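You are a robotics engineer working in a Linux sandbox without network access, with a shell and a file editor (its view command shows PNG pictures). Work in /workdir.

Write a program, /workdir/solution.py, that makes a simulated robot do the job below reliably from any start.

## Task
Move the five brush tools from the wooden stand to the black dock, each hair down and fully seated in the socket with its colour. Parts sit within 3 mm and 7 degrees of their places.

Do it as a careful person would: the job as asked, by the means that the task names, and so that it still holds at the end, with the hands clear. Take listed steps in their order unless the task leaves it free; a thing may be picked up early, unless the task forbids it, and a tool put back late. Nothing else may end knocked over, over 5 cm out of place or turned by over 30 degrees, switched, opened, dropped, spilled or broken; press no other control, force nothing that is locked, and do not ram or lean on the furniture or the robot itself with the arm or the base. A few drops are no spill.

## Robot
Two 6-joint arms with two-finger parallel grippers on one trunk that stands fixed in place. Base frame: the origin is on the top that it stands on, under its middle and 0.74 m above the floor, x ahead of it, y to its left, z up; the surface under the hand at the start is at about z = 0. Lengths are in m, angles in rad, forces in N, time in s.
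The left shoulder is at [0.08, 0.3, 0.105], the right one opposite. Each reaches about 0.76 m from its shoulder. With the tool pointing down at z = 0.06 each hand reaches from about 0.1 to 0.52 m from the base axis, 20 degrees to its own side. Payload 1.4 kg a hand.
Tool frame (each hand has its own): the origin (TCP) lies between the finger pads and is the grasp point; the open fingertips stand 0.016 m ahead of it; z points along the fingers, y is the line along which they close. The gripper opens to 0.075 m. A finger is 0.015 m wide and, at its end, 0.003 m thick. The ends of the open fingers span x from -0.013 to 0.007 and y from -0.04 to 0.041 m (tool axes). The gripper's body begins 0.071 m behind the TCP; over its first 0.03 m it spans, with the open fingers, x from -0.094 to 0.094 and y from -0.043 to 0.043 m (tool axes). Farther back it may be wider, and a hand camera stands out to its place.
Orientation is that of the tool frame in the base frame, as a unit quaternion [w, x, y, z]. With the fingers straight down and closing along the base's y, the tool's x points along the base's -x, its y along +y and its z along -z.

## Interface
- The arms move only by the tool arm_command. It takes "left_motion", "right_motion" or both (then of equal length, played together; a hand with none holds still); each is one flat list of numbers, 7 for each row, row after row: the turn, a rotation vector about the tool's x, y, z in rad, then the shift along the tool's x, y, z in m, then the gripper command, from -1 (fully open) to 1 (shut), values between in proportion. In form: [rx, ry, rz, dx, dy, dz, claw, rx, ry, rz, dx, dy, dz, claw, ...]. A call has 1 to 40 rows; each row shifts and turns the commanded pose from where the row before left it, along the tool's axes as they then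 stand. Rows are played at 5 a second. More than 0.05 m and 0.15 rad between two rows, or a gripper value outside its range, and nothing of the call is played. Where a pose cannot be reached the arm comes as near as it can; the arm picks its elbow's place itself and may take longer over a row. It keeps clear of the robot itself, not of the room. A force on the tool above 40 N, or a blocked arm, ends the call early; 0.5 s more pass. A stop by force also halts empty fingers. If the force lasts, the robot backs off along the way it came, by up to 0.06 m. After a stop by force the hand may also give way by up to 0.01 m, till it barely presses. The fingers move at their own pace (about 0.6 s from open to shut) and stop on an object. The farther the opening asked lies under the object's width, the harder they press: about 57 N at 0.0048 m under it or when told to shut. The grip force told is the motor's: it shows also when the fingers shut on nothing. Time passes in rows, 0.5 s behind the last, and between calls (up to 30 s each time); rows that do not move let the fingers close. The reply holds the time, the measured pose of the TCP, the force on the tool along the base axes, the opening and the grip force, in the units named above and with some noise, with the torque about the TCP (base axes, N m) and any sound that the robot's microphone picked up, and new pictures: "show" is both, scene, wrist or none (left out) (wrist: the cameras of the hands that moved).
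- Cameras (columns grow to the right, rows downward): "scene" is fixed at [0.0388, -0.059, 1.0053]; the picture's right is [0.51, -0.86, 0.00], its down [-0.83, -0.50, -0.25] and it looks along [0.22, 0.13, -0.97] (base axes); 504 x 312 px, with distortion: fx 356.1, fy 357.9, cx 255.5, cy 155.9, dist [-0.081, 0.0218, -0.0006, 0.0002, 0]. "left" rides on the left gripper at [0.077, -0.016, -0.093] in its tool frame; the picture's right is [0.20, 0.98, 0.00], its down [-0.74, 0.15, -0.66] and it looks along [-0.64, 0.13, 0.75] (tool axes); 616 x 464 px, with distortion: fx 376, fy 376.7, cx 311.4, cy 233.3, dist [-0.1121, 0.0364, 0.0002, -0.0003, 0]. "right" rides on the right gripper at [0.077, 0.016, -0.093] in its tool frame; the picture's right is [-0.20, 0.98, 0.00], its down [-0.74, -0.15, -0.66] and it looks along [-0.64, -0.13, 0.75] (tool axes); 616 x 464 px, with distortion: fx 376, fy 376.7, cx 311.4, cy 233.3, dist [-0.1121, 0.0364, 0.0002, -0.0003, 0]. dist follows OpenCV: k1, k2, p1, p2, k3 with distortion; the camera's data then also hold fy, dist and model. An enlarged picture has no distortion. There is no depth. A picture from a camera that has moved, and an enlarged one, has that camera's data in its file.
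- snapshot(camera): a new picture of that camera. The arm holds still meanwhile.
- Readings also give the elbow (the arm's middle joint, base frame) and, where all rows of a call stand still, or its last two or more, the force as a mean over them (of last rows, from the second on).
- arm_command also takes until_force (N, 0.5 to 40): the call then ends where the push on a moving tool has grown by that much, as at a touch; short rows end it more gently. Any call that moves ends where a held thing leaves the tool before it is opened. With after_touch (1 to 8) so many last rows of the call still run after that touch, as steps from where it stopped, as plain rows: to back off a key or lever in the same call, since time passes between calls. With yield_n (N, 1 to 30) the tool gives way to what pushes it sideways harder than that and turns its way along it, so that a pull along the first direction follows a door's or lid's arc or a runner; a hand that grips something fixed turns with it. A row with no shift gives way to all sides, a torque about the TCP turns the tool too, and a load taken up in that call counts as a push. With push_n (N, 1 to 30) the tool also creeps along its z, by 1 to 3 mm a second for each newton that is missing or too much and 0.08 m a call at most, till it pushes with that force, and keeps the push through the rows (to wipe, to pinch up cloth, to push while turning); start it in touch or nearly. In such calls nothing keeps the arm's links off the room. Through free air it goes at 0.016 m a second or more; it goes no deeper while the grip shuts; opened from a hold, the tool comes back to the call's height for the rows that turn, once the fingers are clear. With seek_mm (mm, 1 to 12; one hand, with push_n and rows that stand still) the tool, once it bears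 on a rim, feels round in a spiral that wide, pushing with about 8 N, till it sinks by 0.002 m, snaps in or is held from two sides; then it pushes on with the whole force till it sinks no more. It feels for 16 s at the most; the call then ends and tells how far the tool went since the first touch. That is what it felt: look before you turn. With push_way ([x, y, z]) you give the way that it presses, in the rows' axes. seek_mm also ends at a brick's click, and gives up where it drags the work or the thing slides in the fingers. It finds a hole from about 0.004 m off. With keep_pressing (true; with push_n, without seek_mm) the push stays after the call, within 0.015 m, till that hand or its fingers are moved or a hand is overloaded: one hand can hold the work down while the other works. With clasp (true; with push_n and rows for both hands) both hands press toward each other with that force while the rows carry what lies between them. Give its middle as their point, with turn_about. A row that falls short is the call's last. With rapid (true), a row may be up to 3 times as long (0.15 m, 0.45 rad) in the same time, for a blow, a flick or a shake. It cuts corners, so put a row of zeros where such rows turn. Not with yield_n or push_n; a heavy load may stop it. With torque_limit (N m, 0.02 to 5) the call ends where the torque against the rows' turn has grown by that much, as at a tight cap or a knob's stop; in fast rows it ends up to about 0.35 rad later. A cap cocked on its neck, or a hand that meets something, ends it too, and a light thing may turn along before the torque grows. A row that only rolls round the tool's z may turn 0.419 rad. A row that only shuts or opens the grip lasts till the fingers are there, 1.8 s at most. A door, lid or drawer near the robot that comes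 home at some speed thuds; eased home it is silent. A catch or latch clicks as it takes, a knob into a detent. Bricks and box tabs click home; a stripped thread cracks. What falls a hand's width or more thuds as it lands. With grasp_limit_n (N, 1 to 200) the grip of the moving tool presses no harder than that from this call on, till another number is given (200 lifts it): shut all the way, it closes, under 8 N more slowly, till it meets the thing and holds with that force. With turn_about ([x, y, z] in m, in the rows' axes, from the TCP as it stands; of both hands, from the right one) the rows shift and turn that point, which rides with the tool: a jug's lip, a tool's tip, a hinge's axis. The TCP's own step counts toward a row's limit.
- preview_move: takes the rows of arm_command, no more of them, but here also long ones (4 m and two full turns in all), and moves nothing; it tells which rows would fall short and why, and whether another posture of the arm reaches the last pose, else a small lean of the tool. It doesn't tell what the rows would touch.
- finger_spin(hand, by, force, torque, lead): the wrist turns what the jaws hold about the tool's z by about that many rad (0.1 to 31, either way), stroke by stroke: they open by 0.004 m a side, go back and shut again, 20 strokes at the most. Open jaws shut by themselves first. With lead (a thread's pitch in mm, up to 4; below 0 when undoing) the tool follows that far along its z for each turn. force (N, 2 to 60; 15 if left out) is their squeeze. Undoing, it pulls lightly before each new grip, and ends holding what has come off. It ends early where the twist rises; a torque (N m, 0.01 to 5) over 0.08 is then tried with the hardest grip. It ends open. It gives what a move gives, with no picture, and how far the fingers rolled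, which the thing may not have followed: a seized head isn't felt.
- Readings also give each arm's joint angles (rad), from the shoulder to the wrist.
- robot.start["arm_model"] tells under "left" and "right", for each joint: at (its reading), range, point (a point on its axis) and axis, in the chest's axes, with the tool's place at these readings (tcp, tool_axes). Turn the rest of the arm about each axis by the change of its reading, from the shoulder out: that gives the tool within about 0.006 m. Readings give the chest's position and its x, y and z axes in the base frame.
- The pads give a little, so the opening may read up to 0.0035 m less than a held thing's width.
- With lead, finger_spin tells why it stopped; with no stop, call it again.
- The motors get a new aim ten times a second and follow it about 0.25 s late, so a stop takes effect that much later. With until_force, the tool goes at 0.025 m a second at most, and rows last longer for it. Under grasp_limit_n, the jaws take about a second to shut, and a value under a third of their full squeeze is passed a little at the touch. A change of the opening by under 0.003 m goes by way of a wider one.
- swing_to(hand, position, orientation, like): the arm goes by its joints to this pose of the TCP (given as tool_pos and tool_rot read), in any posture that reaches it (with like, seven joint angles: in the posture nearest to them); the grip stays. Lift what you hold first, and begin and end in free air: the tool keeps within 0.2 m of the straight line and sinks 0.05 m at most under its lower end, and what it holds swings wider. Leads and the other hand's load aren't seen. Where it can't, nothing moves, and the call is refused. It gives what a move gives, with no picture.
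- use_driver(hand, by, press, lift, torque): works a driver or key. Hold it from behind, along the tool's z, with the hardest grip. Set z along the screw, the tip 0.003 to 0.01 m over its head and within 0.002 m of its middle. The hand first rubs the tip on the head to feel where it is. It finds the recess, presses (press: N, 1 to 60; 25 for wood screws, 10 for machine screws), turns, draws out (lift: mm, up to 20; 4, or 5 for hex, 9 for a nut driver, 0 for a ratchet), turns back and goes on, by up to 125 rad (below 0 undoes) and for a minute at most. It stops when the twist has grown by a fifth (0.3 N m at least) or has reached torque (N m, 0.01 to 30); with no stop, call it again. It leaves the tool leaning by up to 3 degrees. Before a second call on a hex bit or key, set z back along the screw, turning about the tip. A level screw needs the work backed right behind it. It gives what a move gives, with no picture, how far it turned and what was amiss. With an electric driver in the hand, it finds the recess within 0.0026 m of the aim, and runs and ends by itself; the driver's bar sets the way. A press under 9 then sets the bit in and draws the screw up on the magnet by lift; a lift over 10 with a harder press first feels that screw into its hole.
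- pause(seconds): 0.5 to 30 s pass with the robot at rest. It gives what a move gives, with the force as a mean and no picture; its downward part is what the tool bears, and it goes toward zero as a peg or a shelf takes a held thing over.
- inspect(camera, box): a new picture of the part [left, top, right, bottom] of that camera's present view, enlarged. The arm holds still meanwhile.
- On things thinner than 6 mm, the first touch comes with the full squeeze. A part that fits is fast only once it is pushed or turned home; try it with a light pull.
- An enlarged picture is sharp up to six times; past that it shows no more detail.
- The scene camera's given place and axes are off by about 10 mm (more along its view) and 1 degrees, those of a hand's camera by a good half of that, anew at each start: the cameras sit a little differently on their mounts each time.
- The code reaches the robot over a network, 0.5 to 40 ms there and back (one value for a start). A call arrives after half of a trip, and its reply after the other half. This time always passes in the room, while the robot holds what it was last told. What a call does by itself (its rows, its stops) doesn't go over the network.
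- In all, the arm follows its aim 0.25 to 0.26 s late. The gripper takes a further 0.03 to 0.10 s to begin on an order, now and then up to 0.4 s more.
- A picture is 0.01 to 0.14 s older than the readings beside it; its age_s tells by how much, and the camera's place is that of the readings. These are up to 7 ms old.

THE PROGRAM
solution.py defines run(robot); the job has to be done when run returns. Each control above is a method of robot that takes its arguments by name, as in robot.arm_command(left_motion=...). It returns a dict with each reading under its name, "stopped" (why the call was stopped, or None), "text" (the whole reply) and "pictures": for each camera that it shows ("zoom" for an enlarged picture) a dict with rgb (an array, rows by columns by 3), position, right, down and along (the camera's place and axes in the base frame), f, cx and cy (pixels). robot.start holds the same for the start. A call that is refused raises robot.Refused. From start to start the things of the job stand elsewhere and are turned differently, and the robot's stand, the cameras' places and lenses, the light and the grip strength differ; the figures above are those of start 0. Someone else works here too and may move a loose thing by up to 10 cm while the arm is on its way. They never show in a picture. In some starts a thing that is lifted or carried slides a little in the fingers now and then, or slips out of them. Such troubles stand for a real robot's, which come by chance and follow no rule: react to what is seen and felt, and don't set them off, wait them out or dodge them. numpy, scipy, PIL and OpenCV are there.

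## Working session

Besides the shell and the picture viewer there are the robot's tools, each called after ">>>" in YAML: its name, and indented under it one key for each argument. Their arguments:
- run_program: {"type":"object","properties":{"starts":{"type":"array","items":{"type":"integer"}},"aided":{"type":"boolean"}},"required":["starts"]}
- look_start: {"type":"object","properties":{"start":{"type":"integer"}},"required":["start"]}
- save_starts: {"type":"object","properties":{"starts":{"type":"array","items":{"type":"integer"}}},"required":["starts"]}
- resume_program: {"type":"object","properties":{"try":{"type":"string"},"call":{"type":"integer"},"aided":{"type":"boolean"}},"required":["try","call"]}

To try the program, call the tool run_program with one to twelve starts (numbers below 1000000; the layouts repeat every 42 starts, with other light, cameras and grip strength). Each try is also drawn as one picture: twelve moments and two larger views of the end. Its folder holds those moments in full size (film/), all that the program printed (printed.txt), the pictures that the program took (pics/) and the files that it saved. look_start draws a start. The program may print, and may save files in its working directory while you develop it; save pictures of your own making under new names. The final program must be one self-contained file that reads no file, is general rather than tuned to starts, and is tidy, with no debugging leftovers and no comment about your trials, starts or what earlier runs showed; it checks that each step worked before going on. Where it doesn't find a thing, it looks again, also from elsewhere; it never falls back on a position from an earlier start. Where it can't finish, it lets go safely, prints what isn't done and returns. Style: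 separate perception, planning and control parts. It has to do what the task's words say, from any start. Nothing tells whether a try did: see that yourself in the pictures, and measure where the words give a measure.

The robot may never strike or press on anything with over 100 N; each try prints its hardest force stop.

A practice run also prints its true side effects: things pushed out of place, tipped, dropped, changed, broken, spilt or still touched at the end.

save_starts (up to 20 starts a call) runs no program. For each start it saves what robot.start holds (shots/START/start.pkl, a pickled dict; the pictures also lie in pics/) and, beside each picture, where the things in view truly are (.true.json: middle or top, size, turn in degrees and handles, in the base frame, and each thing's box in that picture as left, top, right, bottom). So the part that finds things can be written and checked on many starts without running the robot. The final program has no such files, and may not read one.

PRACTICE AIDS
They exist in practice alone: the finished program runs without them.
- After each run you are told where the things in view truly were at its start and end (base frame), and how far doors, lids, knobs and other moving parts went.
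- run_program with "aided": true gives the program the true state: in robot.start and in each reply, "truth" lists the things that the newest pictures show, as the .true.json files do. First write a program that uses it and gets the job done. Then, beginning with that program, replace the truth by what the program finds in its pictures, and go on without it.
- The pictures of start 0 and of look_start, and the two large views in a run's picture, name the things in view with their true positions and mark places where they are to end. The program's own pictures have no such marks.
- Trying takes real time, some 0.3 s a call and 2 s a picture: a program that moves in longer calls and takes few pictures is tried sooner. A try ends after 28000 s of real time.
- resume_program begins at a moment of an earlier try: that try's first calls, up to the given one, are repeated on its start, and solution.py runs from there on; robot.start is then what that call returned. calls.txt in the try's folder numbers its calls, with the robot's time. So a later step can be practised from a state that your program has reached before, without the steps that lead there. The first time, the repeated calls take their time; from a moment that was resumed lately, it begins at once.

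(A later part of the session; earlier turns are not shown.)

```bash
cd /workdir; ls; ls src dev runs tmp; cat src/0_head.py src/a_geometry.py src/b_shapes.py
```

```text
dev
pics
runs
shots
solution.py
src
start0
tmp
dev:
P.py
__pycache__
camstat.py
coarse0.py
colstat.py
dimfit.py
dims0.py
feas.py
fingers0.py
fingers1.py
fingers2.py
grid.py
kin.py
lab.py
mont.py
rel.py
survey.py

runs:
002_start1
005_start14
006_start14
007_start14
008_start14
008_start2
008_start44

src:
0_head.py
a_geometry.py
b_shapes.py
c_vision.py
d_finding.py
e_arm.py

tmp:
008_start14.pkl
008_start2.pkl
008_start44.pkl
dock0.pkl
f0.pkl
g.png
m0.png
m1.png
m2.png
m3.png
"""Moves the five brush tools from the wooden stand into the dock's sockets of their colours."""

import itertools
import math

import cv2
import numpy as np
from scipy.optimize import least_squares
from scipy.spatial.transform import Rotation

# ---------------------------------------------------------------- geometry

def rotation(vector):
    """Rotation matrix of a rotation vector."""
    return cv2.Rodrigues(np.asarray(vector, float))[0]


def rotation_vector(matrix):
    return Rotation.from_matrix(matrix[:3, :3]).as_rotvec()


def frame(rot=None, place=(0, 0, 0)):
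    pose = np.eye(4)
    if rot is not None:
        pose[:3, :3] = rot
    pose[:3, 3] = place
    return pose


def upright(place, yaw):
    return frame(rotation([0, 0, yaw]), place)


def inverse(pose):
    return frame(pose[:3, :3].T, -pose[:3, :3].T @ pose[:3, 3])


def moved(pose, points):
    return np.asarray(points) @ pose[:3, :3].T + pose[:3, 3]


def shifted(pose, shift):
    return frame(pose[:3, :3], pose[:3, 3] + shift)


def raised(pose, height):
    return shifted(pose, [0, 0, height])


def nudged(pose, step):
    """The pose turned by step[:3] and shifted by step[3:], in its own axes."""
    return pose @ frame(rotation(step[:3]), step[3:])


def offset(start, end):
    """The step that nudges start into end."""
    relative = inverse(start) @ end
    return np.r_[rotation_vector(relative), relative[:3, 3]]


def gap(one, other):
    """Distance and angle between two poses."""
    step = offset(one, other)
    return np.linalg.norm(step[3:]), np.linalg.norm(step[:3])


def yaw_of(pose):
    return math.atan2(pose[1, 0], pose[0, 0])


def lean_of(pose):
    return math.acos(min(1.0, pose[2, 2]))


def wrapped(angle, period=2 * math.pi):
    return (angle + period / 2) % period - period / 2


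def hand_pose(place, heading, tilt):
    """Fingers down, leaning by tilt so that they point toward the heading."""
    return frame(rotation([0, 0, heading]) @ rotation([0, -tilt, 0]) @ np.diag([-1.0, 1, -1]), place)


class Kinematics:
    """One arm: a base yaw, three parallel pitch joints, a side lean and a roll."""

    JOINTS = [0, 1, 3, 4, 5, 6]

    def __init__(self, model, chest):
        self.rest = np.array(model["at"])[self.JOINTS]
        self.low, self.high = np.array(model["range"])[self.JOINTS].T
        self.points = np.array(model["point"])[self.JOINTS] + chest
        self.axes = np.array(model["axis"])[self.JOINTS]
        self.axes /= np.linalg.norm(self.axes, axis=1)[:, None]
        left, _, right = np.linalg.svd(np.array(model["tool_axes"]).T)
        self.tool = frame(left @ right, np.array(model["tcp"]) + chest)
        self.base = self.points[0]
        self.wrist = self.points[5] + self.axes[5] * ((self.points[4] - self.points[5]) @ self.axes[5])
        self.wrist_in_tool = moved(inverse(self.tool), self.wrist)
        self.shoulder = (np.linalg.norm((self.points[1] - self.base)[:2]), self.points[1][2])
        self.lengths = np.linalg.norm(np.diff([*self.points[1:4], self.wrist], axis=0), axis=1)
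        self.signs = np.sign([self.axes[0][2], *self.axes[1:4, 1], self.axes[4][0], -self.axes[5][2]])
        self.zero = self.rest - self.signs * self._angles(self.tool)

    def _angles(self, pose):
        wrist = pose[:3, :3] @ self.wrist_in_tool + pose[:3, 3]
        dx, dy = wrist[0] - self.base[0], wrist[1] - self.base[1]
        yaw = math.atan2(dy, dx)
        cos, sin = math.cos(yaw), math.sin(yaw)
        rot = np.array([[cos, sin, 0], [-sin, cos, 0], [0, 0, 1]]) @ pose[:3, :3]
        pitch = math.atan2(rot[0, 2], -rot[2, 2])
        side = math.asin(max(-1.0, min(1.0, rot[1, 2])))
        roll = math.atan2(rot[1, 0], rot[1, 1])
        upper, fore, last = self.lengths
        out = math.hypot(dx, dy) - self.shoulder[0] - last * math.sin(pitch)
        up = wrist[2] - self.shoulder[1] + last * math.cos(pitch)
        bend = (out * out + up * up - upper * upper - fore * fore) / (2 * upper * fore)
        if abs(bend) > 1:
            return None
        bend = math.acos(bend)
        rise = math.atan2(up, out) + math.atan2(fore * math.sin(bend), upper + fore * math.cos(bend))
        return np.array([yaw, -rise, bend, rise - bend - pitch, side, roll])

    def solve(self, pose):
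        """Joint angles of a pose, regardless of their limits; None beyond the arm's length."""
        angles = self._angles(pose)
        return None if angles is None else self.zero + self.signs * angles

    def margin(self, pose):
        """How far, in rad, the pose keeps from the joint limits and from a stretched elbow."""
        angles = self._angles(pose)
        if angles is None:
            return -1.0
        joints = self.zero + self.signs * angles
        return min((joints - self.low).min(), (self.high - joints).min(), (angles[2] - 0.25) / 2.5)

    def chain(self, joints):
        """Tool pose, and a point on each joint's axis with the axis, at these joint angles."""
        pose, points, axes = np.eye(4), [], []
        for point, axis, turn in zip(self.points, self.axes, joints - self.rest):
            points.append(moved(pose, point))
            axes.append(pose[:3, :3] @ axis)
            rot = rotation(axis * turn)
            pose = pose @ frame(rot, point - rot @ point)
        return pose @ self.tool, np.array(points), np.array(axes)
# ---------------------------------------------------------------- shapes of the things

COLOURS = ("red", "yellow", "green", "blue", "white")
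SURFACES = COLOURS + ("wood", "dark", "not dark")

# A brush's frame lies under the middle of its block, x along the long side. The frames of the
# stand and the dock lie in the middle of their top faces, x along the long side.
BLOCK = (0.036, 0.028, 0.032)
TENON = (0.024, 0.016, 0.012)
ROUNDING = 0.002
KNOB_TOP = 0.041
BRUSH_DROP = 0.063
SHAFT_RADIUS = 0.003

STAND = (0.23, 0.12, 0.082)
STAND_BOARD = 0.012
HOLES = ((-0.075, 0.032), (0.0, 0.032), (0.075, 0.032), (-0.0375, -0.032), (0.0375, -0.032))
HOLE_RADIUS = 0.015

DOCK = (0.306, 0.055, 0.082)
DOCK_PLATE = 0.013
DOCK_LEG = 0.010
DOCK_FOOT = (0.34, 0.068, 0.004)
SOCKET_PITCH = 0.056
SOCKET = (0.025, 0.017)
LABEL = (0.038, 0.0125)

LEAFLET = (0.42, 0.193, 0.265)

# Outline of the finger on the +y side in tool axes, y counted from its inner face: up the inner
# edge, over the tip and down the outer edge.
FINGER_OUTLINE = np.array([
    (-0.0441, 0.0003, -0.0346), (-0.0075, -0.0003, 0.0134), (0.0030, 0.0, 0.0159),
    (0.0065, 0.0019, 0.0160), (0.0072, 0.0066, -0.0134), (0.0081, 0.0169, -0.0405)])
FINGER_ROOT = np.array([(0.009, 0.0, -0.058), (0.009, 0.027, -0.058), (-0.065, 0.0, -0.062), (-0.065, 0.027, -0.062)])


class Box:
    """A box of one surface, with edges rounded by some radius."""

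    def __init__(self, surface, size, middle, rounding=0.0, pose=None):
        self.surface, self.half, self.rounding = surface, np.array(size) / 2, rounding
        self.pose = frame(place=middle) if pose is None else pose @ frame(place=middle)

    def placed(self, pose):
        return Box(self.surface, 2 * self.half, (0, 0, 0), self.rounding, pose @ self.pose)

    def entry(self, eye, points):
        """Where the rays from eye to points enter the box, as a share of their length; else inf."""
        into = inverse(self.pose)
        start = moved(into, eye)
        rays = moved(into, points) - start
        rays[np.abs(rays) < 1e-9] = 1e-9
        half = self.half - 0.4 * self.rounding
        one, other = (-half - start) / rays, (half - start) / rays
        near, far = np.minimum(one, other).max(axis=1), np.maximum(one, other).min(axis=1)
        return np.where((near < far) & (far > 0), near, np.inf)

    def distance(self, points):
        beyond = np.abs(moved(inverse(self.pose), points)) - self.half
        return np.linalg.norm(np.maximum(beyond, 0), axis=-1) + np.minimum(beyond.max(axis=-1), 0)

    def outline(self, eye):
        """Its silhouette from eye, as (start, end, outward, surface) lines."""
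        start = moved(inverse(self.pose), eye)
        core = self.half - self.rounding
        for axis, one, other in itertools.product(range(3), (-1, 1), (-1, 1)):
            first, second = (axis + 1) % 3, (axis + 2) % 3
            if (one * start[first] > self.half[first]) == (other * start[second] > self.half[second]):
                continue
            corner, along = np.zeros(3), np.eye(3)[axis]
            corner[[first, second]] = one * core[first], other * core[second]
            outward = np.cross(along, corner - start)
            outward *= np.sign(outward @ corner) / np.linalg.norm(outward)
            corner += self.rounding * outward
            yield (moved(self.pose, corner - core[axis] * along), moved(self.pose, corner + core[axis] * along),
                   self.pose[:3, :3] @ outward, self.surface)


class Shape:
    """What a camera sees of a thing: boxes, lines drawn on their faces, and spots of known surface."""

    def __init__(self, boxes=(), lines=(), spots=()):
        self.boxes, self.lines, self.spots = list(boxes), list(lines), list(spots)

    def placed(self, pose):
        rot = pose[:3, :3]
        return Shape([box.placed(pose) for box in self.boxes],
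                     [(moved(pose, start), moved(pose, end), rot @ outward, surface, rot @ normal)
                      for start, end, outward, surface, normal in self.lines],
                     [(moved(pose, point), surface) for point, surface in self.spots])

    def __add__(self, other):
        return Shape(self.boxes + other.boxes, self.lines + other.lines, self.spots + other.spots)

    def edges(self, eye):
        """Lines to be expected from eye, each with whether it is a silhouette."""
        for box in self.boxes:
            for line in box.outline(eye):
                yield (*line, True)
        for start, end, outward, surface, normal in self.lines:
            sight = eye - start
            if sight @ normal > 0.08 * np.linalg.norm(sight):
                yield start, end, outward, surface, False


def brush_shape(colour):
    boxes = [Box(colour, BLOCK, (0, 0, BLOCK[2] / 2), ROUNDING),
             Box(colour, np.add(TENON, (0, 0, 0.004)), (0, 0, 0.002 - TENON[2] / 2), 0.001)]
    spots = [(np.array([x, y, z]), colour) for x in (-0.013, 0.013) for y in (-0.009, 0.009) for z in (0.007, 0.026)]
    return Shape(boxes, spots=spots)


def block_shape(colour):
    """A brush as far as it shows when it sits in a hole or socket."""
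    shape = brush_shape(colour)
    return Shape(shape.boxes[:1], spots=shape.spots)


def stand_shape():
    length, width, height = STAND
    boxes = [Box("wood", (length, width, STAND_BOARD), (0, 0, z)) for z in (-STAND_BOARD / 2, STAND_BOARD / 2 - height)]
    boxes += [Box("wood", (STAND_BOARD, width, height), (side * (length - STAND_BOARD) / 2, 0, -height / 2))
              for side in (-1, 1)]
    spots = [(np.array([x, y, 0]), "wood") for x in np.linspace(-0.108, 0.108, 7) for y in (-0.054, 0, 0.054)]
    return Shape(boxes, spots=spots)


def socket_place(index):
    return np.array([(index - 2) * SOCKET_PITCH, 0, 0])


def dock_shape(colours):
    length, width, height = DOCK
    boxes = [Box("dark", (length, width, DOCK_PLATE), (0, 0, -DOCK_PLATE / 2)),
             Box("dark", DOCK_FOOT, (0, 0, DOCK_FOOT[2] / 2 - height))]
    boxes += [Box("dark", (DOCK_LEG, width, height), (side * (length - DOCK_LEG) / 2, 0, -height / 2))
              for side in (-1, 1)]
    along, across, up = np.eye(3)
    lines, spots = [], []
    for (index, colour), side in itertools.product(enumerate(colours), (-1, 1)):
        out, half = side * across, along * LABEL[0] / 2
        rim = socket_place(index) + out * width / 2
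        inner, lower = rim - out * LABEL[1], rim - up * DOCK_PLATE
        lines += [(inner - half, inner + half, -out, colour, up), (lower - half, lower + half, -up, colour, out)]
        for end in (-1, 1):
            lines += [(inner + end * half, rim + end * half, end * along, colour, up),
                      (lower + end * half, rim + end * half, end * along, colour, out)]
            spots += [((rim + inner + end * half) / 2, colour),
                      ((rim + inner + end * along * SOCKET_PITCH) / 2, "dark")]
        lines.append((rim - half, rim + half, out, colour, -out))
        spots.append((socket_place(index) + side * along * SOCKET_PITCH / 3, "dark"))
    return Shape(boxes, lines, spots)


def finger_outline(side, opening):
    return (FINGER_OUTLINE + (0, opening / 2, 0)) * (1, side, 1)


def fingers_shape(opening, eye):
    """The outlines of both fingers, in tool axes, as the hand's camera at eye sees them."""
    lines, spots = [], []
    for side in (-1, 1):
        outline = finger_outline(side, opening)
        for start, end in zip(outline, outline[1:]):
            outward = np.cross(end - start, start - eye)
            outward *= np.sign(outward @ (start - outline.mean(axis=0))) / np.linalg.norm(outward)
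            lines.append((start, end, outward, "dark", (eye - start) / np.linalg.norm(eye - start)))
            for share in (0.25, 0.75):
                point = start + share * (end - start)
                spots += [(point - 0.0015 * outward, "dark"), (point + 0.0015 * outward, "not dark")]
    return Shape(lines=lines, spots=spots)


def finger_corners(side, opening):
    return (np.vstack([FINGER_OUTLINE, FINGER_ROOT]) + (0, opening / 2, 0)) * (1, side, 1)
```

```bash
cd /workdir; cat src/c_vision.py src/d_finding.py src/e_arm.py
```

```text
# ---------------------------------------------------------------- perception: pictures and fitting

def ramp(value, zero, one):
    return np.clip((value - zero) / (one - zero), 0, 1)


def surface_maps(rgb):
    """For each kind of surface, how much each pixel looks like it, from 0 to 1."""
    hue, sat, val = cv2.split(cv2.cvtColor(rgb, cv2.COLOR_RGB2HSV))

    def within(middle, width, fade):
        return ramp(np.abs((hue - middle + 180) % 360 - 180), width + fade, width)

    level = np.clip(np.percentile(val, 80) / 0.7, 0.7, 1.25)
    lit, bluish = ramp(val, 0.09, 0.15), within(210, 30, 20)
    white = ramp(sat + 0.2 * bluish, 0.38, 0.28) * ramp(val / level, 0.38, 0.5)
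    dark = ramp(val / level, 0.45, 0.33) * ramp(sat * val, 0.12, 0.07)
    return np.dstack([
        within(0, 11, 6) * ramp(sat, 0.42, 0.55) * lit,
        within(51, 11, 4) * ramp(sat + ramp(hue, 42, 50) * 0.2, 0.55, 0.68) * lit,
        within(120, 35, 20) * ramp(sat, 0.22, 0.34) * lit,
        within(228, 12, 6) * ramp(sat + ramp(hue, 215, 224) * 0.1, 0.42, 0.54) * lit,
        white,
        within(30, 9, 5) * ramp(sat, 0.26, 0.36) * ramp(sat, 0.85, 0.72) * ramp(val, 0.12, 0.2),
        dark,
        1 - dark,
    ]).astype(np.float32)


def sampled(image, pixels):
    """Values of the image at a two-dimensional array of pixels; zero outside it."""
    return cv2.remap(image, pixels.astype(np.float32), None, cv2.INTER_LINEAR)


class Picture:
    """A picture with its lens, the pose of its camera and what its pixels look like."""

    def __init__(self, data, pose=None):
        self.rgb = cv2.GaussianBlur(np.float32(data["rgb"]) / 255, (0, 0), 0.8)
        self.size = np.array(self.rgb.shape[1::-1])
        self.focal = np.array([data["f"], data.get("fy", data["f"])])
        self.centre = np.array([data["cx"], data["cy"]])
        self.dist = data.get("dist", np.zeros(5))
        if pose is None:
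            axes = np.array([data["right"], data["down"], data["along"]]).T
            pose = frame(Rotation.from_matrix(axes).as_matrix(), data["position"])
        self.pose = pose
        self.maps = surface_maps(self.rgb)
        self.hidden = np.zeros(self.rgb.shape[:2], np.uint8)

    @property
    def eye(self):
        return self.pose[:3, 3]

    def project(self, points):
        seen = moved(inverse(self.pose), points)
        flat = np.clip(seen[..., :2] / np.maximum(seen[..., 2:], 1e-3), -3, 3)
        square = (flat ** 2).sum(axis=-1, keepdims=True)
        pixels = self.centre + self.focal * flat * (1 + self.dist[0] * square + self.dist[1] * square ** 2)
        return np.where(seen[..., 2:] > 0.01, pixels, -1e4)

    def shows(self, pixels, border=4):
        """Which pixels lie in the picture and are not behind the hand's own fingers."""
        inside = ((pixels > border) & (pixels < self.size - 1 - border)).all(axis=-1)
        column, row = np.moveaxis(np.clip(pixels, 0, self.size - 1).astype(int), -1, 0)
        return inside & (self.hidden[row, column] == 0)

    def hide(self, points):
        hull = cv2.convexHull(np.int32(self.project(points)))
        cv2.fillConvexPoly(self.hidden, hull, 1)
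        cv2.polylines(self.hidden, [hull], True, 1, 7)

    def likeness(self, surface, blur=0.0):
        plane = np.ascontiguousarray(self.maps[..., SURFACES.index(surface)])
        return cv2.GaussianBlur(plane, (0, 0), blur) if blur else plane


class Fit:
    """A thing's pose as a picture shows it, with the share of its edges that agree."""

    def __init__(self, pose, share=0.0, count=0, information=None):
        self.pose, self.share, self.count, self.information = pose, share, count, information


def expected_edges(picture, shape, others):
    """Points along the edges of a placed shape that the picture should show."""
    rows = []
    for start, end, outward, surface, silhouette in shape.edges(picture.eye):
        length = np.linalg.norm(np.diff(picture.project([start, end]), axis=0))
        count = int(min(length, 400) / 5)
        for share in (np.arange(count) + 1) / (count + 1):
            rows.append((*(start + share * (end - start)), *(end - start), *outward,
                         SURFACES.index(surface), silhouette))
    rows = np.array(rows).reshape(-1, 11)
    rows = rows[picture.shows(picture.project(rows[:, :3]))]
    points, along, outward, surfaces, silhouette = rows[:, :3], rows[:, 3:6], rows[:, 6:9], rows[:, 9], rows[:, 10] > 0
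    keep = np.ones(len(rows), bool)
    for box in shape.boxes + list(others):
        entry = box.entry(picture.eye, points + 0.001 * outward)
        alike = silhouette & (surfaces == SURFACES.index(box.surface))
        keep &= (entry > 0.975) & ~(alike & np.isfinite(entry))
    points, along, outward = points[keep], along[keep], outward[keep]
    pixels = picture.project(points)
    tangents = picture.project(points + 0.01 * along) - pixels
    normals = tangents[:, ::-1] * (1, -1) / (np.linalg.norm(tangents, axis=1, keepdims=True) + 1e-12)
    normals *= np.sign(((picture.project(points + 0.001 * outward) - pixels) * normals).sum(axis=1))[:, None]
    return points, pixels, normals, surfaces[keep].astype(int)


def find_edges(picture, pixels, normals, surfaces, reach):
    """How far along each normal the surface really ends, and whether an end was found at all."""
    steps = np.arange(-reach - 4, reach + 4.01, 0.5)
    track = pixels[:, None] + steps[:, None] * normals[:, None]
    colour, like = sampled(picture.rgb, track), np.zeros(track.shape[:2], np.float32)
    for surface in set(surfaces):
        like[surfaces == surface] = sampled(picture.likeness(SURFACES[surface]), track[surfaces == surface])
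    like = cv2.blur(like, (4, 1))
    change = np.zeros_like(like)
    change[:, 1:-1] = np.linalg.norm(colour[:, 2:] - colour[:, :-2], axis=2)
    peak = (change[:, 8:-8] >= change[:, 7:-9]) & (change[:, 8:-8] >= change[:, 9:-7])
    inside, outside = like[:, 3:-13], like[:, 14:-2]
    score = peak * inside * (1 - 0.85 * outside) * ramp(change[:, 8:-8], 0.008, 0.06)
    score *= picture.shows(track[:, 8:-8]) * np.exp(-0.7 * (steps[8:-8] / reach) ** 2)
    best, index = score.argmax(axis=1) + 8, np.arange(len(score))[:, None]
    window = best[:, None] + np.arange(-3, 4)
    weights = change[index, window] ** 3 + 1e-12
    return (weights * steps[window]).sum(axis=1) / weights.sum(axis=1), score.max(axis=1) > 0.12


def fit_pose(picture, shape, guess, spread, reaches=(12, 8, 5, 3, 3), pivot=None, others=(), start=None):
    """Moves a shape from the guess until its edges lie on those of the picture.

    spread tells how far the guess may be off: turns about the pivot's axes, then shifts along them.
    """
    pivot = guess if pivot is None else pivot
    local, spread = inverse(pivot) @ guess, np.array(spread, float)
    step = np.zeros(6) if start is None else offset(pivot, start @ inverse(local))
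    for reach in reaches:
        now = nudged(pivot, step)
        points, pixels, normals, surfaces = expected_edges(picture, shape.placed(now @ local), others)
        if len(points) < 12:
            return Fit(guess)
        distances, found = find_edges(picture, pixels, normals, surfaces, reach)
        slopes = np.array([((picture.project(moved(nudged(pivot, step + 1e-5 * unit) @ inverse(now), points))
                             - pixels) * normals).sum(axis=1) / 1e-5 for unit in np.eye(6)]).T
        change = np.zeros(6)
        for width in np.geomspace(reach, max(0.7, reach / 5), 5):
            weights = found / (1 + ((distances - slopes @ change) / width) ** 2) ** 2 / (4 * width) ** 2
            information = slopes.T @ (weights[:, None] * slopes)
            change = np.linalg.solve(information + np.diag(spread ** -2),
                                     slopes.T @ (weights * distances) - step / spread ** 2)
        step += change
    agree = found & (np.abs(distances - slopes @ change) < 1.5)
    return Fit(nudged(pivot, step) @ local, agree.mean(), int(agree.sum()), information)


def best_match(picture, shape, poses, blur, others=()):
    """Among many poses (an array), that at which the shape's spots look most as they should."""
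    points = np.array([point for point, _ in shape.spots])
    surfaces = np.array([surface for _, surface in shape.spots])
    middle = poses[len(poses) // 2]
    clear = np.ones(len(points), bool)
    for box in others:
        clear &= box.entry(picture.eye, moved(middle, points)) > 0.975
    scores = np.zeros(len(poses))
    for surface in set(surfaces[clear]):
        plane = picture.likeness(surface, blur)
        plane[picture.hidden > 0] = 0.3
        own = points[clear & (surfaces == surface)]
        for first in range(0, len(poses), 20000):
            batch = poses[first:first + 20000]
            pixels = picture.project(np.einsum("nij,mj->nmi", batch[:, :3, :3], own) + batch[:, None, :3, 3])
            values = cv2.remap(plane, pixels.astype(np.float32), None, cv2.INTER_LINEAR, borderValue=0.3)
            scores[first:first + 20000] += values.sum(axis=1)
    return poses[scores.argmax()], scores.max() / max(1, clear.sum())


def pose_grid(pose, xs, ys, zs, yaws):
    """Poses shifted along the base axes and turned about the vertical."""
    turned = np.array([frame(rotation([0, 0, yaw]) @ pose[:3, :3], pose[:3, 3]) for yaw in yaws])
    shifts = np.stack(np.meshgrid(xs, ys, zs, indexing="ij"), axis=-1).reshape(-1, 3)
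    poses = np.repeat(turned, len(shifts), axis=0)
    poses[:, :3, 3] += np.tile(shifts, (len(yaws), 1))
    return poses
# ---------------------------------------------------------------- perception: finding things

def locate_mount(data, mount, opening):
    """Where a hand's camera really sits on its gripper, told by the fingers in its picture."""
    picture = Picture(data, mount)
    fingers = fingers_shape(opening, picture.eye)
    across, along = np.arange(-0.012, 0.0121, 0.0015), np.arange(-0.024, 0.0241, 0.003)
    poses = mount @ pose_grid(np.eye(4), across, across, along, [0]) @ inverse(mount)
    start, _ = best_match(picture, fingers, poses, 2.0)
    fit = fit_pose(picture, fingers, np.eye(4), [0.005] * 3 + [0.005, 0.005, 0.009], (8, 5, 3, 3), mount, start=start)
    return inverse(fit.pose) @ mount, fit.share


def hand_picture(data, tool, mount, opening):
    picture = Picture(data, tool @ mount)
    for side in (-1, 1):
        picture.hide(moved(tool, finger_corners(side, opening)))
    return picture
# ---------------------------------------------------------------- control: one arm

FULL_OPENING = 0.075
# Where a hand's camera is meant to sit on its gripper; the right one is the left one's mirror image.
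MOUNT = frame(Rotation.from_matrix(np.array([[0.202, 0.979, 0.0], [-0.739, 0.152, -0.657],
                                             [-0.643, 0.133, 0.754]]).T).as_matrix(), (0.0775, -0.0161, -0.0932))


def claw_for(opening):
    return float(np.clip(1 - 2 * opening / FULL_OPENING, -1, 1))


def straight(start, end, step=0.02, turn=0.08):
    """Poses along the straight way from start to end, without start."""
    distance, angle = gap(start, end)
    count = max(1, math.ceil(distance / step), math.ceil(angle / turn))
    change = offset(start, end)
    return [nudged(start, change * (index + 1) / count) for index in range(count)]


class Arm:
    """Moves one arm. Poses here are those of its readings."""

    def __init__(self, robot, side):
        self.robot, self.side, self.reply = robot, side, robot.start
        self.kinematics = Kinematics(robot.start["arm_model"][side], np.array(robot.start["chest position"]))
        self.command, self.claw = self.pose, -1.0
        self.mount = MOUNT if side == "left" else np.diag([1.0, -1, 1, 1]) @ MOUNT @ np.diag([-1.0, 1, 1, 1])

    def reading(self, name):
        return self.reply[f"{self.side}_{name}"]

    @property
    def pose(self):
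        w, x, y, z = self.reading("tool_rot")
        return frame(Rotation.from_quat([x, y, z, w]).as_matrix(), self.reading("tool_pos"))

    @property
    def opening(self):
        return self.reading("opening")

    def play(self, poses, claw=None, **options):
        """Plays the poses as rows. Returns why the arm stopped early, or None."""
        self.claw = self.claw if claw is None else claw
        for first in range(0, len(poses), 40):
            rows = []
            for pose in poses[first:first + 40]:
                rows += [*map(float, offset(self.command, pose)), self.claw]
                self.command = pose
            self.reply = self.robot.arm_command(**{f"{self.side}_motion": rows}, **options)
            if self.reply["stopped"]:
                self.command = self.pose
                return self.reply["stopped"]
        return None

    def by_joints(self, start, end):
        """Poses from start to end with all joints turning evenly, so that each one is in reach."""
        one, other = self.kinematics.solve(start), self.kinematics.solve(end)
        for count in itertools.count(max(1, math.ceil(gap(start, end)[0] / 0.04))):
            poses = [self.kinematics.chain(one + (other - one) * share)[0] for share in np.linspace(0, 1, count + 1)]
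            if all(np.less(gap(*pair), (0.04, 0.13)).all() for pair in zip(poses, poses[1:])):
                return poses[1:-1] + [end]
```

```bash
cd /workdir; cat dev/P.py dev/lab.py dev/survey.py dev/coarse0.py solution.py
```

```text
import glob,pickle,json,sys,time
for _f in sorted(glob.glob('/workdir/src/*.py')): exec(compile(open(_f).read(),_f,'exec'))
np.set_printoptions(suppress=True,linewidth=200,precision=2)
def draw(picture,shapes,others=(),scale=2,reach=3,im=None):
    if im is None: im=cv2.resize((picture.rgb[:,:,::-1]**0.8*255).astype(np.uint8),None,fx=scale,fy=scale,interpolation=cv2.INTER_CUBIC)
    for sh in shapes:
        pts,px,n,s=expected_edges(picture,sh,others)
        if not len(pts): continue
        d,f=find_edges(picture,px,n,s,reach)
        for p,dd,ff in zip(px,d,f):
            c=(0,255,0) if ff and abs(dd)<1.5 else (0,165,255) if ff else (255,0,255)
            cv2.circle(im,tuple(np.int32(((p+0.5)*scale-0.5)*16)),20,c,-1,cv2.LINE_AA,4)
    return im
def tool_of(r,a):
    q=r[a+'_tool_rot'];return frame(Rotation.from_quat([*q[1:],q[0]]).as_matrix(),r[a+'_tool_pos'])
def fmt(s): return str(np.round(np.r_[np.degrees(s[:3]),np.array(s[3:])*1e3],1))
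def sheet(path,ims,cols):
    ims=list(ims)
    while len(ims)%cols: ims.append(np.zeros_like(ims[0]))
    cv2.imwrite(path,np.vstack([np.hstack(ims[r:r+cols]) for r in range(0,len(ims),cols)]))
from P import *
class Lab:
    def __init__(s,robot):
        s.robot=robot;s.A={a:Arm(robot,a) for a in('left','right')};s.log=[('start',None,robot.start)];s.scene=robot.start['pictures']['scene']
        s.truth={x['name'].split()[0]:x for x in robot.start.get('truth',[])}
    def go(s,a,B,claw=None,tag='',line=False,step=0.02,**kw):
        A=s.A[a]
        if A.kinematics.margin(B)<0.03: print('unreachable',tag);return None
        ps=straight(A.command,B,step) if line else A.by_joints(A.command,B)
        if min(A.kinematics.margin(p) for p in ps)<0.0: print('unreachable way',tag);return None
        st=A.play(ps+[B],claw,**kw);r=A.reply;s.log.append((tag,a,r))
        print(tag,a,'t',r['t'],'err',fmt(np.r_[offset(B,A.pose)[:3],A.pose[:3,3]-B[:3,3]]),A.reading('wrist_force'),A.opening,st)
        return r
    def by(s,a,d,**kw): return s.go(a,shifted(s.A[a].command,d),line=True,**kw)
    def zoom(s,P,half,tag='zoom'):
        p=s.scene;d=np.array(P)-p['position'];z=d@p['along'];u=p['cx']+p['f']*(d@p['right'])/z;v=p['cy']+p['f']*(d@p['down'])/z
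        w=p['f']*half/z;h=w*0.62
        r=s.robot.inspect(camera='scene',box=[int(max(0,u-w)),int(max(0,v-h)),int(min(504,u+w)),int(min(312,v+h))]);s.log.append((tag,'scene',r));return r
    def save(s): pickle.dump(s.log,open('log.pkl','wb'))
from P import *
import P
def load(run):
    L=pickle.load(open(f'/workdir/runs/{run}/log.pkl','rb'));st=L[0][2]
    tr={x['name'].split()[0]:x for x in st['truth']}
    class R: start=st
    A={a:Arm(R,a) for a in('left','right')}
    for t,a,r in L:
        if t=='park':
            m0,s0=locate_mount(st['pictures'][a],A[a].mount,0.075);m,s=locate_mount(r['pictures'][a],A[a].mount,0.075)
            print(a,fmt(offset(A[a].mount,m)),round(s,2),fmt(offset(A[a].mount,m0)),round(s0,2));A[a].mount=m if s>s0 else m0
    return L,tr,A
def stand_all():
    sh=stand_shape()
    for c,h,y in zip(['yellow','red','green','white','blue'],HOLES,[35,80,60,-20,-50]): sh=sh+block_shape(c).placed(upright([*h,0],np.radians(y)))
    return sh
if __name__=='__main__':
  for run,D in(('008_start14',(0.32,-0.186)),('008_start2',(0.337,-0.192)),('008_start44',(0.337,-0.192))):
    L,tr,A=load(run);out=[];ims=[]
    G={'stand':upright([*tr['drying']['centre'][:2],0.082],np.radians(tr['drying']['yaw'])),'dock':upright([*D,0.082],-math.pi/2)}
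    SH={'stand':stand_all(),'dock':dock_shape(COLOURS)};t0=time.time()
    for t,a,r in L:
        if t not in G or a=='scene': continue
        tool=tool_of(r,a);p=hand_picture(r['pictures'][a],tool,A[a].mount,0.075)
        o='dock' if t=='stand' else 'stand';others=SH[o].placed(G[o]).boxes
        g=np.arange(-.036,.0361,.004)
        st,sc=best_match(p,SH[t],pose_grid(G[t],g,g,np.arange(-.02,.021,.01),np.radians([-6,-3,0,3,6])),3.0,others)
        f=fit_pose(p,SH[t],G[t],[.06]*3+[.015]*3,(14,10,7,5,3,3),frame(None,tool[:3,3]),others,st)
        e=offset(frame(None,tool[:3,3]),G[t]@inverse(f.pose)@frame(None,tool[:3,3]))
        if run=='008_start14': print(t,a,'%.2f %.2f %d'%(sc,f.share,f.count),fmt(e))
        out.append((t,a,r,f.pose,f.share,f.information));ims.append(draw(p,[SH[t].placed(f.pose)],others,scale=1.2))
    print(run,time.time()-t0,np.round(sorted(o[4] for o in out),2));pickle.dump((out,G,{a:(A[a].mount,A[a].kinematics.__dict__) for a in A}),open(f'/workdir/tmp/{run}.pkl','wb'))
    if run=='008_start14': sheet('/workdir/tmp/g.png',[ims[i] for i in(0,5,15,21,24,36)],2)
import pickle,cv2,numpy as np,json
from kin import *
def proj(p,P):
    d=(P-p['position'])@np.array([p['right'],p['down'],p['along']]).T
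    x,y=d[...,0]/d[...,2],d[...,1]/d[...,2];r=x*x+y*y;k=1+p['dist'][0]*r+p['dist'][1]*r*r
    return (p['cx']+p['f']*x*k).astype(np.float32),(p['cy']+p['fy']*y*k).astype(np.float32)
def ramp(v,a,b): return np.clip((v-a)/(b-a),0,1)
out={}
for i in range(50):
    s=pickle.load(open(f'/workdir/shots/{i}/start.pkl','rb'));p=s['pictures']['scene']
    st=0.003;X,Y=np.meshgrid(np.arange(0.1,0.6,st),np.arange(-0.6,0.3,st),indexing='ij')
    u,v=proj(p,np.dstack([X,Y,0*X+0.082]));o=cv2.remap(p['rgb'],u,v,cv2.INTER_LINEAR)
    h,sa,va=cv2.split(cv2.cvtColor(o.astype(np.float32)/255,cv2.COLOR_RGB2HSV))
    def hue(c,w): return ramp(np.abs((h-c+180)%360-180),w*1.5,w)*ramp(va,.15,.25)
    M=[hue(2,10)*ramp(sa,.45,.6),hue(48,9)*ramp(sa,.5,.65),hue(115,25)*ramp(sa,.25,.4),hue(224,10)*ramp(sa,.38,.5),ramp(sa,.3,.2)*ramp(va,.45,.6),ramp(va,.4,.3)*ramp(sa,.4,.3)*(va>0)]
    best=(0,)
    for yaw in np.radians(np.arange(-130,-50,2)):
        sc=0
        for k in range(5):
            def sh(m,a,b):
                d=rv([0,0,yaw])[:2,:2]@[a,b]/st
                return cv2.warpAffine(m,np.array([[1,0,-d[1]],[0,1,-d[0]]]),m.shape[::-1])
            c=(k-2)*.056
            sc=sc+sum(sh(M[k],c+a,b) for a in(-.012,0,.012) for b in(-.021,.021))/6*(0.3+0.7*sum(sh(M[5],c+a,b) for a,b in[(.028,0),(-.028,0),(.028,.02),(-.028,-.02)])/4)
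        j=np.unravel_index(sc.argmax(),sc.shape)
        if sc[j]>best[0]: best=(sc[j],X[j],Y[j],np.degrees(yaw))
    d={x['name']:x for x in json.load(open(f'/workdir/shots/{i}/pics/000_scene.true.json'))['things']}
    out[i]=best;print(i,np.round(best,3),d['drying stand']['centre'][:2],d['leaflet']['centre'][:2],d['leaflet']['yaw'])
pickle.dump(out,open('/workdir/tmp/dock0.pkl','wb'))
import sys
sys.path.insert(0,'/workdir/dev')
from lab import *
def run(robot):
    L=Lab(robot);rng=np.random.default_rng(1)
    park={'left':hand_pose([0.2,0.42,0.24],0.6,0.45),'right':hand_pose([0.2,-0.42,0.24],-0.6,0.45)}
    for a in park:
        p=L.A[a].pose[:3,3];L.go(a,hand_pose([p[0]-0.03,p[1],0.2],0,0.35));L.go(a,park[a],tag='park',show='wrist')
    S=np.array(L.truth['drying']['centre'])+[0,0,0.05];D=np.array([0.32,-0.19,0.08])
    L.zoom(S,0.2,'stand');L.zoom(D,0.22,'dock')
    for a,tag,P,n in(('left','stand',S,14),('left','dock',D+[0,0.08,0],6),('right','dock',D,14),('right','stand',S+[0,-0.05,0],6)):
        A=L.A[a];k=0
        for _ in range(20000):
            rad=math.atan2(*(P-A.kinematics.base)[1::-1]);h=rad+rng.uniform(-1,1);t=rng.uniform(0.15,0.7)
            p=P+[rng.uniform(-.14,.03),rng.uniform(-.2,.2),0];p[2]=rng.uniform(0.17,0.22);G=hand_pose(p,h,t)
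            c=moved(inverse(G@A.mount),P)
            if A.kinematics.margin(G)<0.08 or abs(c[0]/c[2])>0.3 or not -0.42<c[1]/c[2]<-0.12 or not 0.1<c[2]<0.3 or p[0]>0.36: continue
            way=A.by_joints(A.command,G)
            if min(w[2,3] for w in way)<0.16: continue
            L.go(a,G,tag=tag,show='wrist');k+=1
            if k==n: break
        if n==6: L.go(a,park[a])
    L.save()
```

```bash
cd /workdir; cat dev/feas.py dev/dimfit.py; ls runs/007_start14 runs/007_start14/pics; cat shots/14/pics/000_scene.true.json
```

```text
import math,pickle,json,cv2,numpy as np
from scipy.spatial.transform import Rotation
exec(open('/workdir/src/a_geometry.py').read())
s=pickle.load(open('/workdir/shots/0/start.pkl','rb'))
K={a:Kinematics(s['arm_model'][a],np.array(s['chest position'])) for a in('left','right')}
for a in K:
    e=[]
    for _ in range(200):
        q=K[a].rest+np.random.uniform(-.6,.6,6)*[1,.7,1,.5,1,2];e.append(np.abs(K[a].solve(K[a].chain(q)[0])-q).max())
    print(a,np.percentile(e,[50,95]),K[a].lengths,K[a].wrist_in_tool,K[a].zero)
D=pickle.load(open('/workdir/tmp/dock0.pkl','rb'))
def ok(a,p,h,t,lift,m=0.1): return min(K[a].margin(hand_pose([p[0],p[1],z],h,t)) for z in(0.104,0.104+lift))>m
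holes=[]
for i in range(42):
    d={x['name']:x for x in json.load(open(f'/workdir/shots/{i}/pics/000_scene.true.json'))['things']}
    if len(d)<7: continue
    row=[]
    for k,c in enumerate(['red','yellow','green','blue','white']):
        b=d[c+' brush tool'];q=(D[i][1]+0.005,D[i][2]-(k-2)*0.056);best=(99,);free=(99,)
        for a in K:
          for hd in(-90,0,90):
            for t in range(0,62,2):
                if t>=best[0] and t>=free[0]: break
                if not ok(a,q,np.radians(hd),np.radians(t),0.085): continue
                for f in(0,180):
                    if t<best[0] and ok(a,b['centre'],np.radians(b['yaw']+hd+90+f),np.radians(t),0.085): best=(t,a[0],hd)
                if t<free[0] and any(ok(a,b['centre'],np.radians(h),np.radians(t),0.085) for h in range(-120,120,15)): free=(t,)
        row.append('%-14s(%d)'%(' '.join(map(str,best)),free[0]))
    print('%2d'%i,' | '.join(row))
print('min tilt vs radius, for off-radial heading')
for off in(0,30,45,60,75):
    print(off,[(r,next((t for t in range(0,80) if ok('right',(0.06+r,-0.3),np.radians(off),np.radians(t),0.085)),None)) for r in(.15,.2,.25,.3,.35,.4,.45,.5,.55,.6)])
from P import *
import P
def setdims(names,x):
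    for (n,i),v in zip(names,x):
        if i is None: setattr(P,n,float(v))
        else: t=list(getattr(P,n));t[i]=float(v);setattr(P,n,tuple(t))
def getdims(names): return np.array([getattr(P,n) if i is None else getattr(P,n)[i] for n,i in names])
def dimfit(items,names,make,iters=4,spread=[.06]*3+[.015]*3):
    """items: [picture, pose, others, key]"""
    for it in range(iters):
        x=getdims(names);H=np.eye(len(x))/0.003**2;g=np.zeros(len(x));sh=[];rs=[]
        for e in items:
            p,pose,others,key=e;setdims(names,x)
            f=fit_pose(p,make(key),pose,spread,(8,5,4) if it<2 else (4,3),others=others);e[1]=pose=f.pose;sh.append(f.share)
            S=make(key).placed(pose);pts,px,n,s=expected_edges(p,S,others);d,fo=find_edges(p,px,n,s,7 if it<2 else 3)
            L=np.array([(a,b) for a,b,*_ in S.edges(p.eye)]);v=L[:,1]-L[:,0]
            t=((pts[:,None]-L[:,0])*v).sum(2)/(v*v).sum(1);dist=np.linalg.norm(L[:,0]+np.clip(t,0,1)[...,None]*v-pts[:,None],axis=2);k=dist.argmin(1);t=t[np.arange(len(k)),k]
            J=[]
            for u in np.eye(len(x)):
                setdims(names,x+1e-6*u);L2=np.array([(a,b) for a,b,*_ in make(key).placed(pose).edges(p.eye)])
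                J.append(((p.project(L2[k,0]+t[:,None]*(L2[k,1]-L2[k,0]))-px)*n).sum(1)/1e-6)
            for u in np.eye(6): J.append(((p.project(moved(nudged(pose,1e-6*u)@inverse(pose),pts))-px)*n).sum(1)/1e-6)
            J=np.array(J).T;w=fo/(1+(d/(4 if it<2 else 0.8))**2)**2;A=J.T@(w[:,None]*J);b=J.T@(w*d);m=len(x)
            Ki=np.linalg.inv(A[m:,m:]+np.diag(np.array(spread)**-2.));H+=A[:m,:m]-A[:m,m:]@Ki@A[m:,:m];g+=b[:m]-A[:m,m:]@Ki@b[m:];rs+=list(d[fo])
        x=x+np.linalg.solve(H,g);setdims(names,x)
        print(it,'share %.2f med %.2f'%(np.mean(sh),np.median(np.abs(rs))),' '.join('%s%s=%.2f'%(n,'' if i is None else i,v*1e3) for (n,i),v in zip(names,x)))
if __name__=='__main__':
    from survey import stand_all
    I={'dock':[],'stand':[]};P.SOCKET_PITCH=0.058;P.DOCK=(0.316,0.056,0.084);P.DOCK_FOOT=(0.35,0.07,0.004);P.BLOCK=(0.036,0.028,0.034)
    SH={'stand':stand_all(),'dock':dock_shape(COLOURS)}
    for run in('008_start14','008_start2','008_start44'):
        out,G,M=pickle.load(open(f'/workdir/tmp/{run}.pkl','rb'))
        for t,a,r,pose,share,_ in out:
            o='dock' if t=='stand' else 'stand'
            I[t].append([hand_picture(r['pictures'][a],tool_of(r,a),M[a][0],0.075),pose,SH[o].placed(G[o]).boxes,0])
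    dimfit(I['dock'],[('DOCK',0),('DOCK',1),('DOCK',2),('DOCK_PLATE',None),('DOCK_LEG',None),('DOCK_FOOT',0),('DOCK_FOOT',1),('DOCK_FOOT',2),('LABEL',0),('LABEL',1)],lambda k:dock_shape(COLOURS),5)
    dimfit(I['stand'],[('BLOCK',0),('BLOCK',1),('BLOCK',2),('ROUNDING',None),('STAND',0),('STAND',1),('STAND',2),('STAND_BOARD',None)],lambda k:stand_all(),4)
runs/007_start14:
calls.txt
film
film.png
log.pkl
pics
printed.txt
solution.py

runs/007_start14/pics:
000_left.json
000_left.png
000_right.json
000_right.png
000_scene.json
000_scene.png
001_zoom.json
001_zoom.png
002_zoom.json
002_zoom.png
003_zoom.json
003_zoom.png
004_zoom.json
004_zoom.png
005_zoom.json
005_zoom.png
007_left.json
007_left.png
008_left.json
008_left.png
010_left.json
010_left.png
011_zoom.json
011_zoom.png
012_left.json
012_left.png
013_zoom.json
013_zoom.png
014_left.json
014_left.png
015_zoom.json
015_zoom.png
016_left.json
016_left.png
018_left.json
018_left.png
018_scene.json
018_scene.png
019_zoom.json
019_zoom.png
020_left.json
020_left.png
020_scene.json
020_scene.png
021_zoom.json
021_zoom.png
022_left.json
022_left.png
022_scene.json
022_scene.png
023_left.json
023_left.png
023_scene.json
023_scene.png
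024_zoom.json
024_zoom.png
030_left.json
030_left.png
030_scene.json
030_scene.png
{"time_s": 0.0, "things": [{"name": "yellow brush tool", "centre": [0.363, 0.249, 0.071], "size": [0.036, 0.028, 0.104], "yaw": -77.0, "tilt": 0, "foot_top_z": [0.019, 0.123], "box": [186, 145, 202, 160]}, {"name": "blue brush tool", "centre": [0.261, 0.169, 0.071], "size": [0.036, 0.028, 0.104], "yaw": -162.0, "tilt": 0, "foot_top_z": [0.019, 0.123], "box": [206, 176, 219, 196]}, {"name": "red brush tool", "centre": [0.335, 0.18, 0.071], "size": [0.036, 0.028, 0.104], "yaw": -32.0, "tilt": 0, "foot_top_z": [0.019, 0.123], "box": [207, 153, 224, 173]}, {"name": "white brush tool", "centre": [0.289, 0.238, 0.071], "size": [0.036, 0.028, 0.104], "yaw": -132.0, "tilt": 0, "foot_top_z": [0.019, 0.123], "box": [180, 164, 198, 184]}, {"name": "green brush tool", "centre": [0.307, 0.11, 0.071], "size": [0.036, 0.028, 0.104], "yaw": -52.0, "tilt": 0, "foot_top_z": [0.019, 0.123], "box": [230, 165, 248, 185]}, {"name": "drying stand", "centre": [0.305, 0.192, 0.041], "size": [0.23, 0.12, 0.082], "yaw": -112.0, "tilt": 0, "foot_top_z": [0.0, 0.082], "box": [162, 149, 257, 227]}, {"name": "leaflet", "centre": [0.573, -0.062, 0.133], "size": [0.42, 0.193, 0.265], "yaw": -80.0, "tilt": 0, "foot_top_z": [0.0, 0.265], "box": [241, 59, 384, 159]}]}
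```

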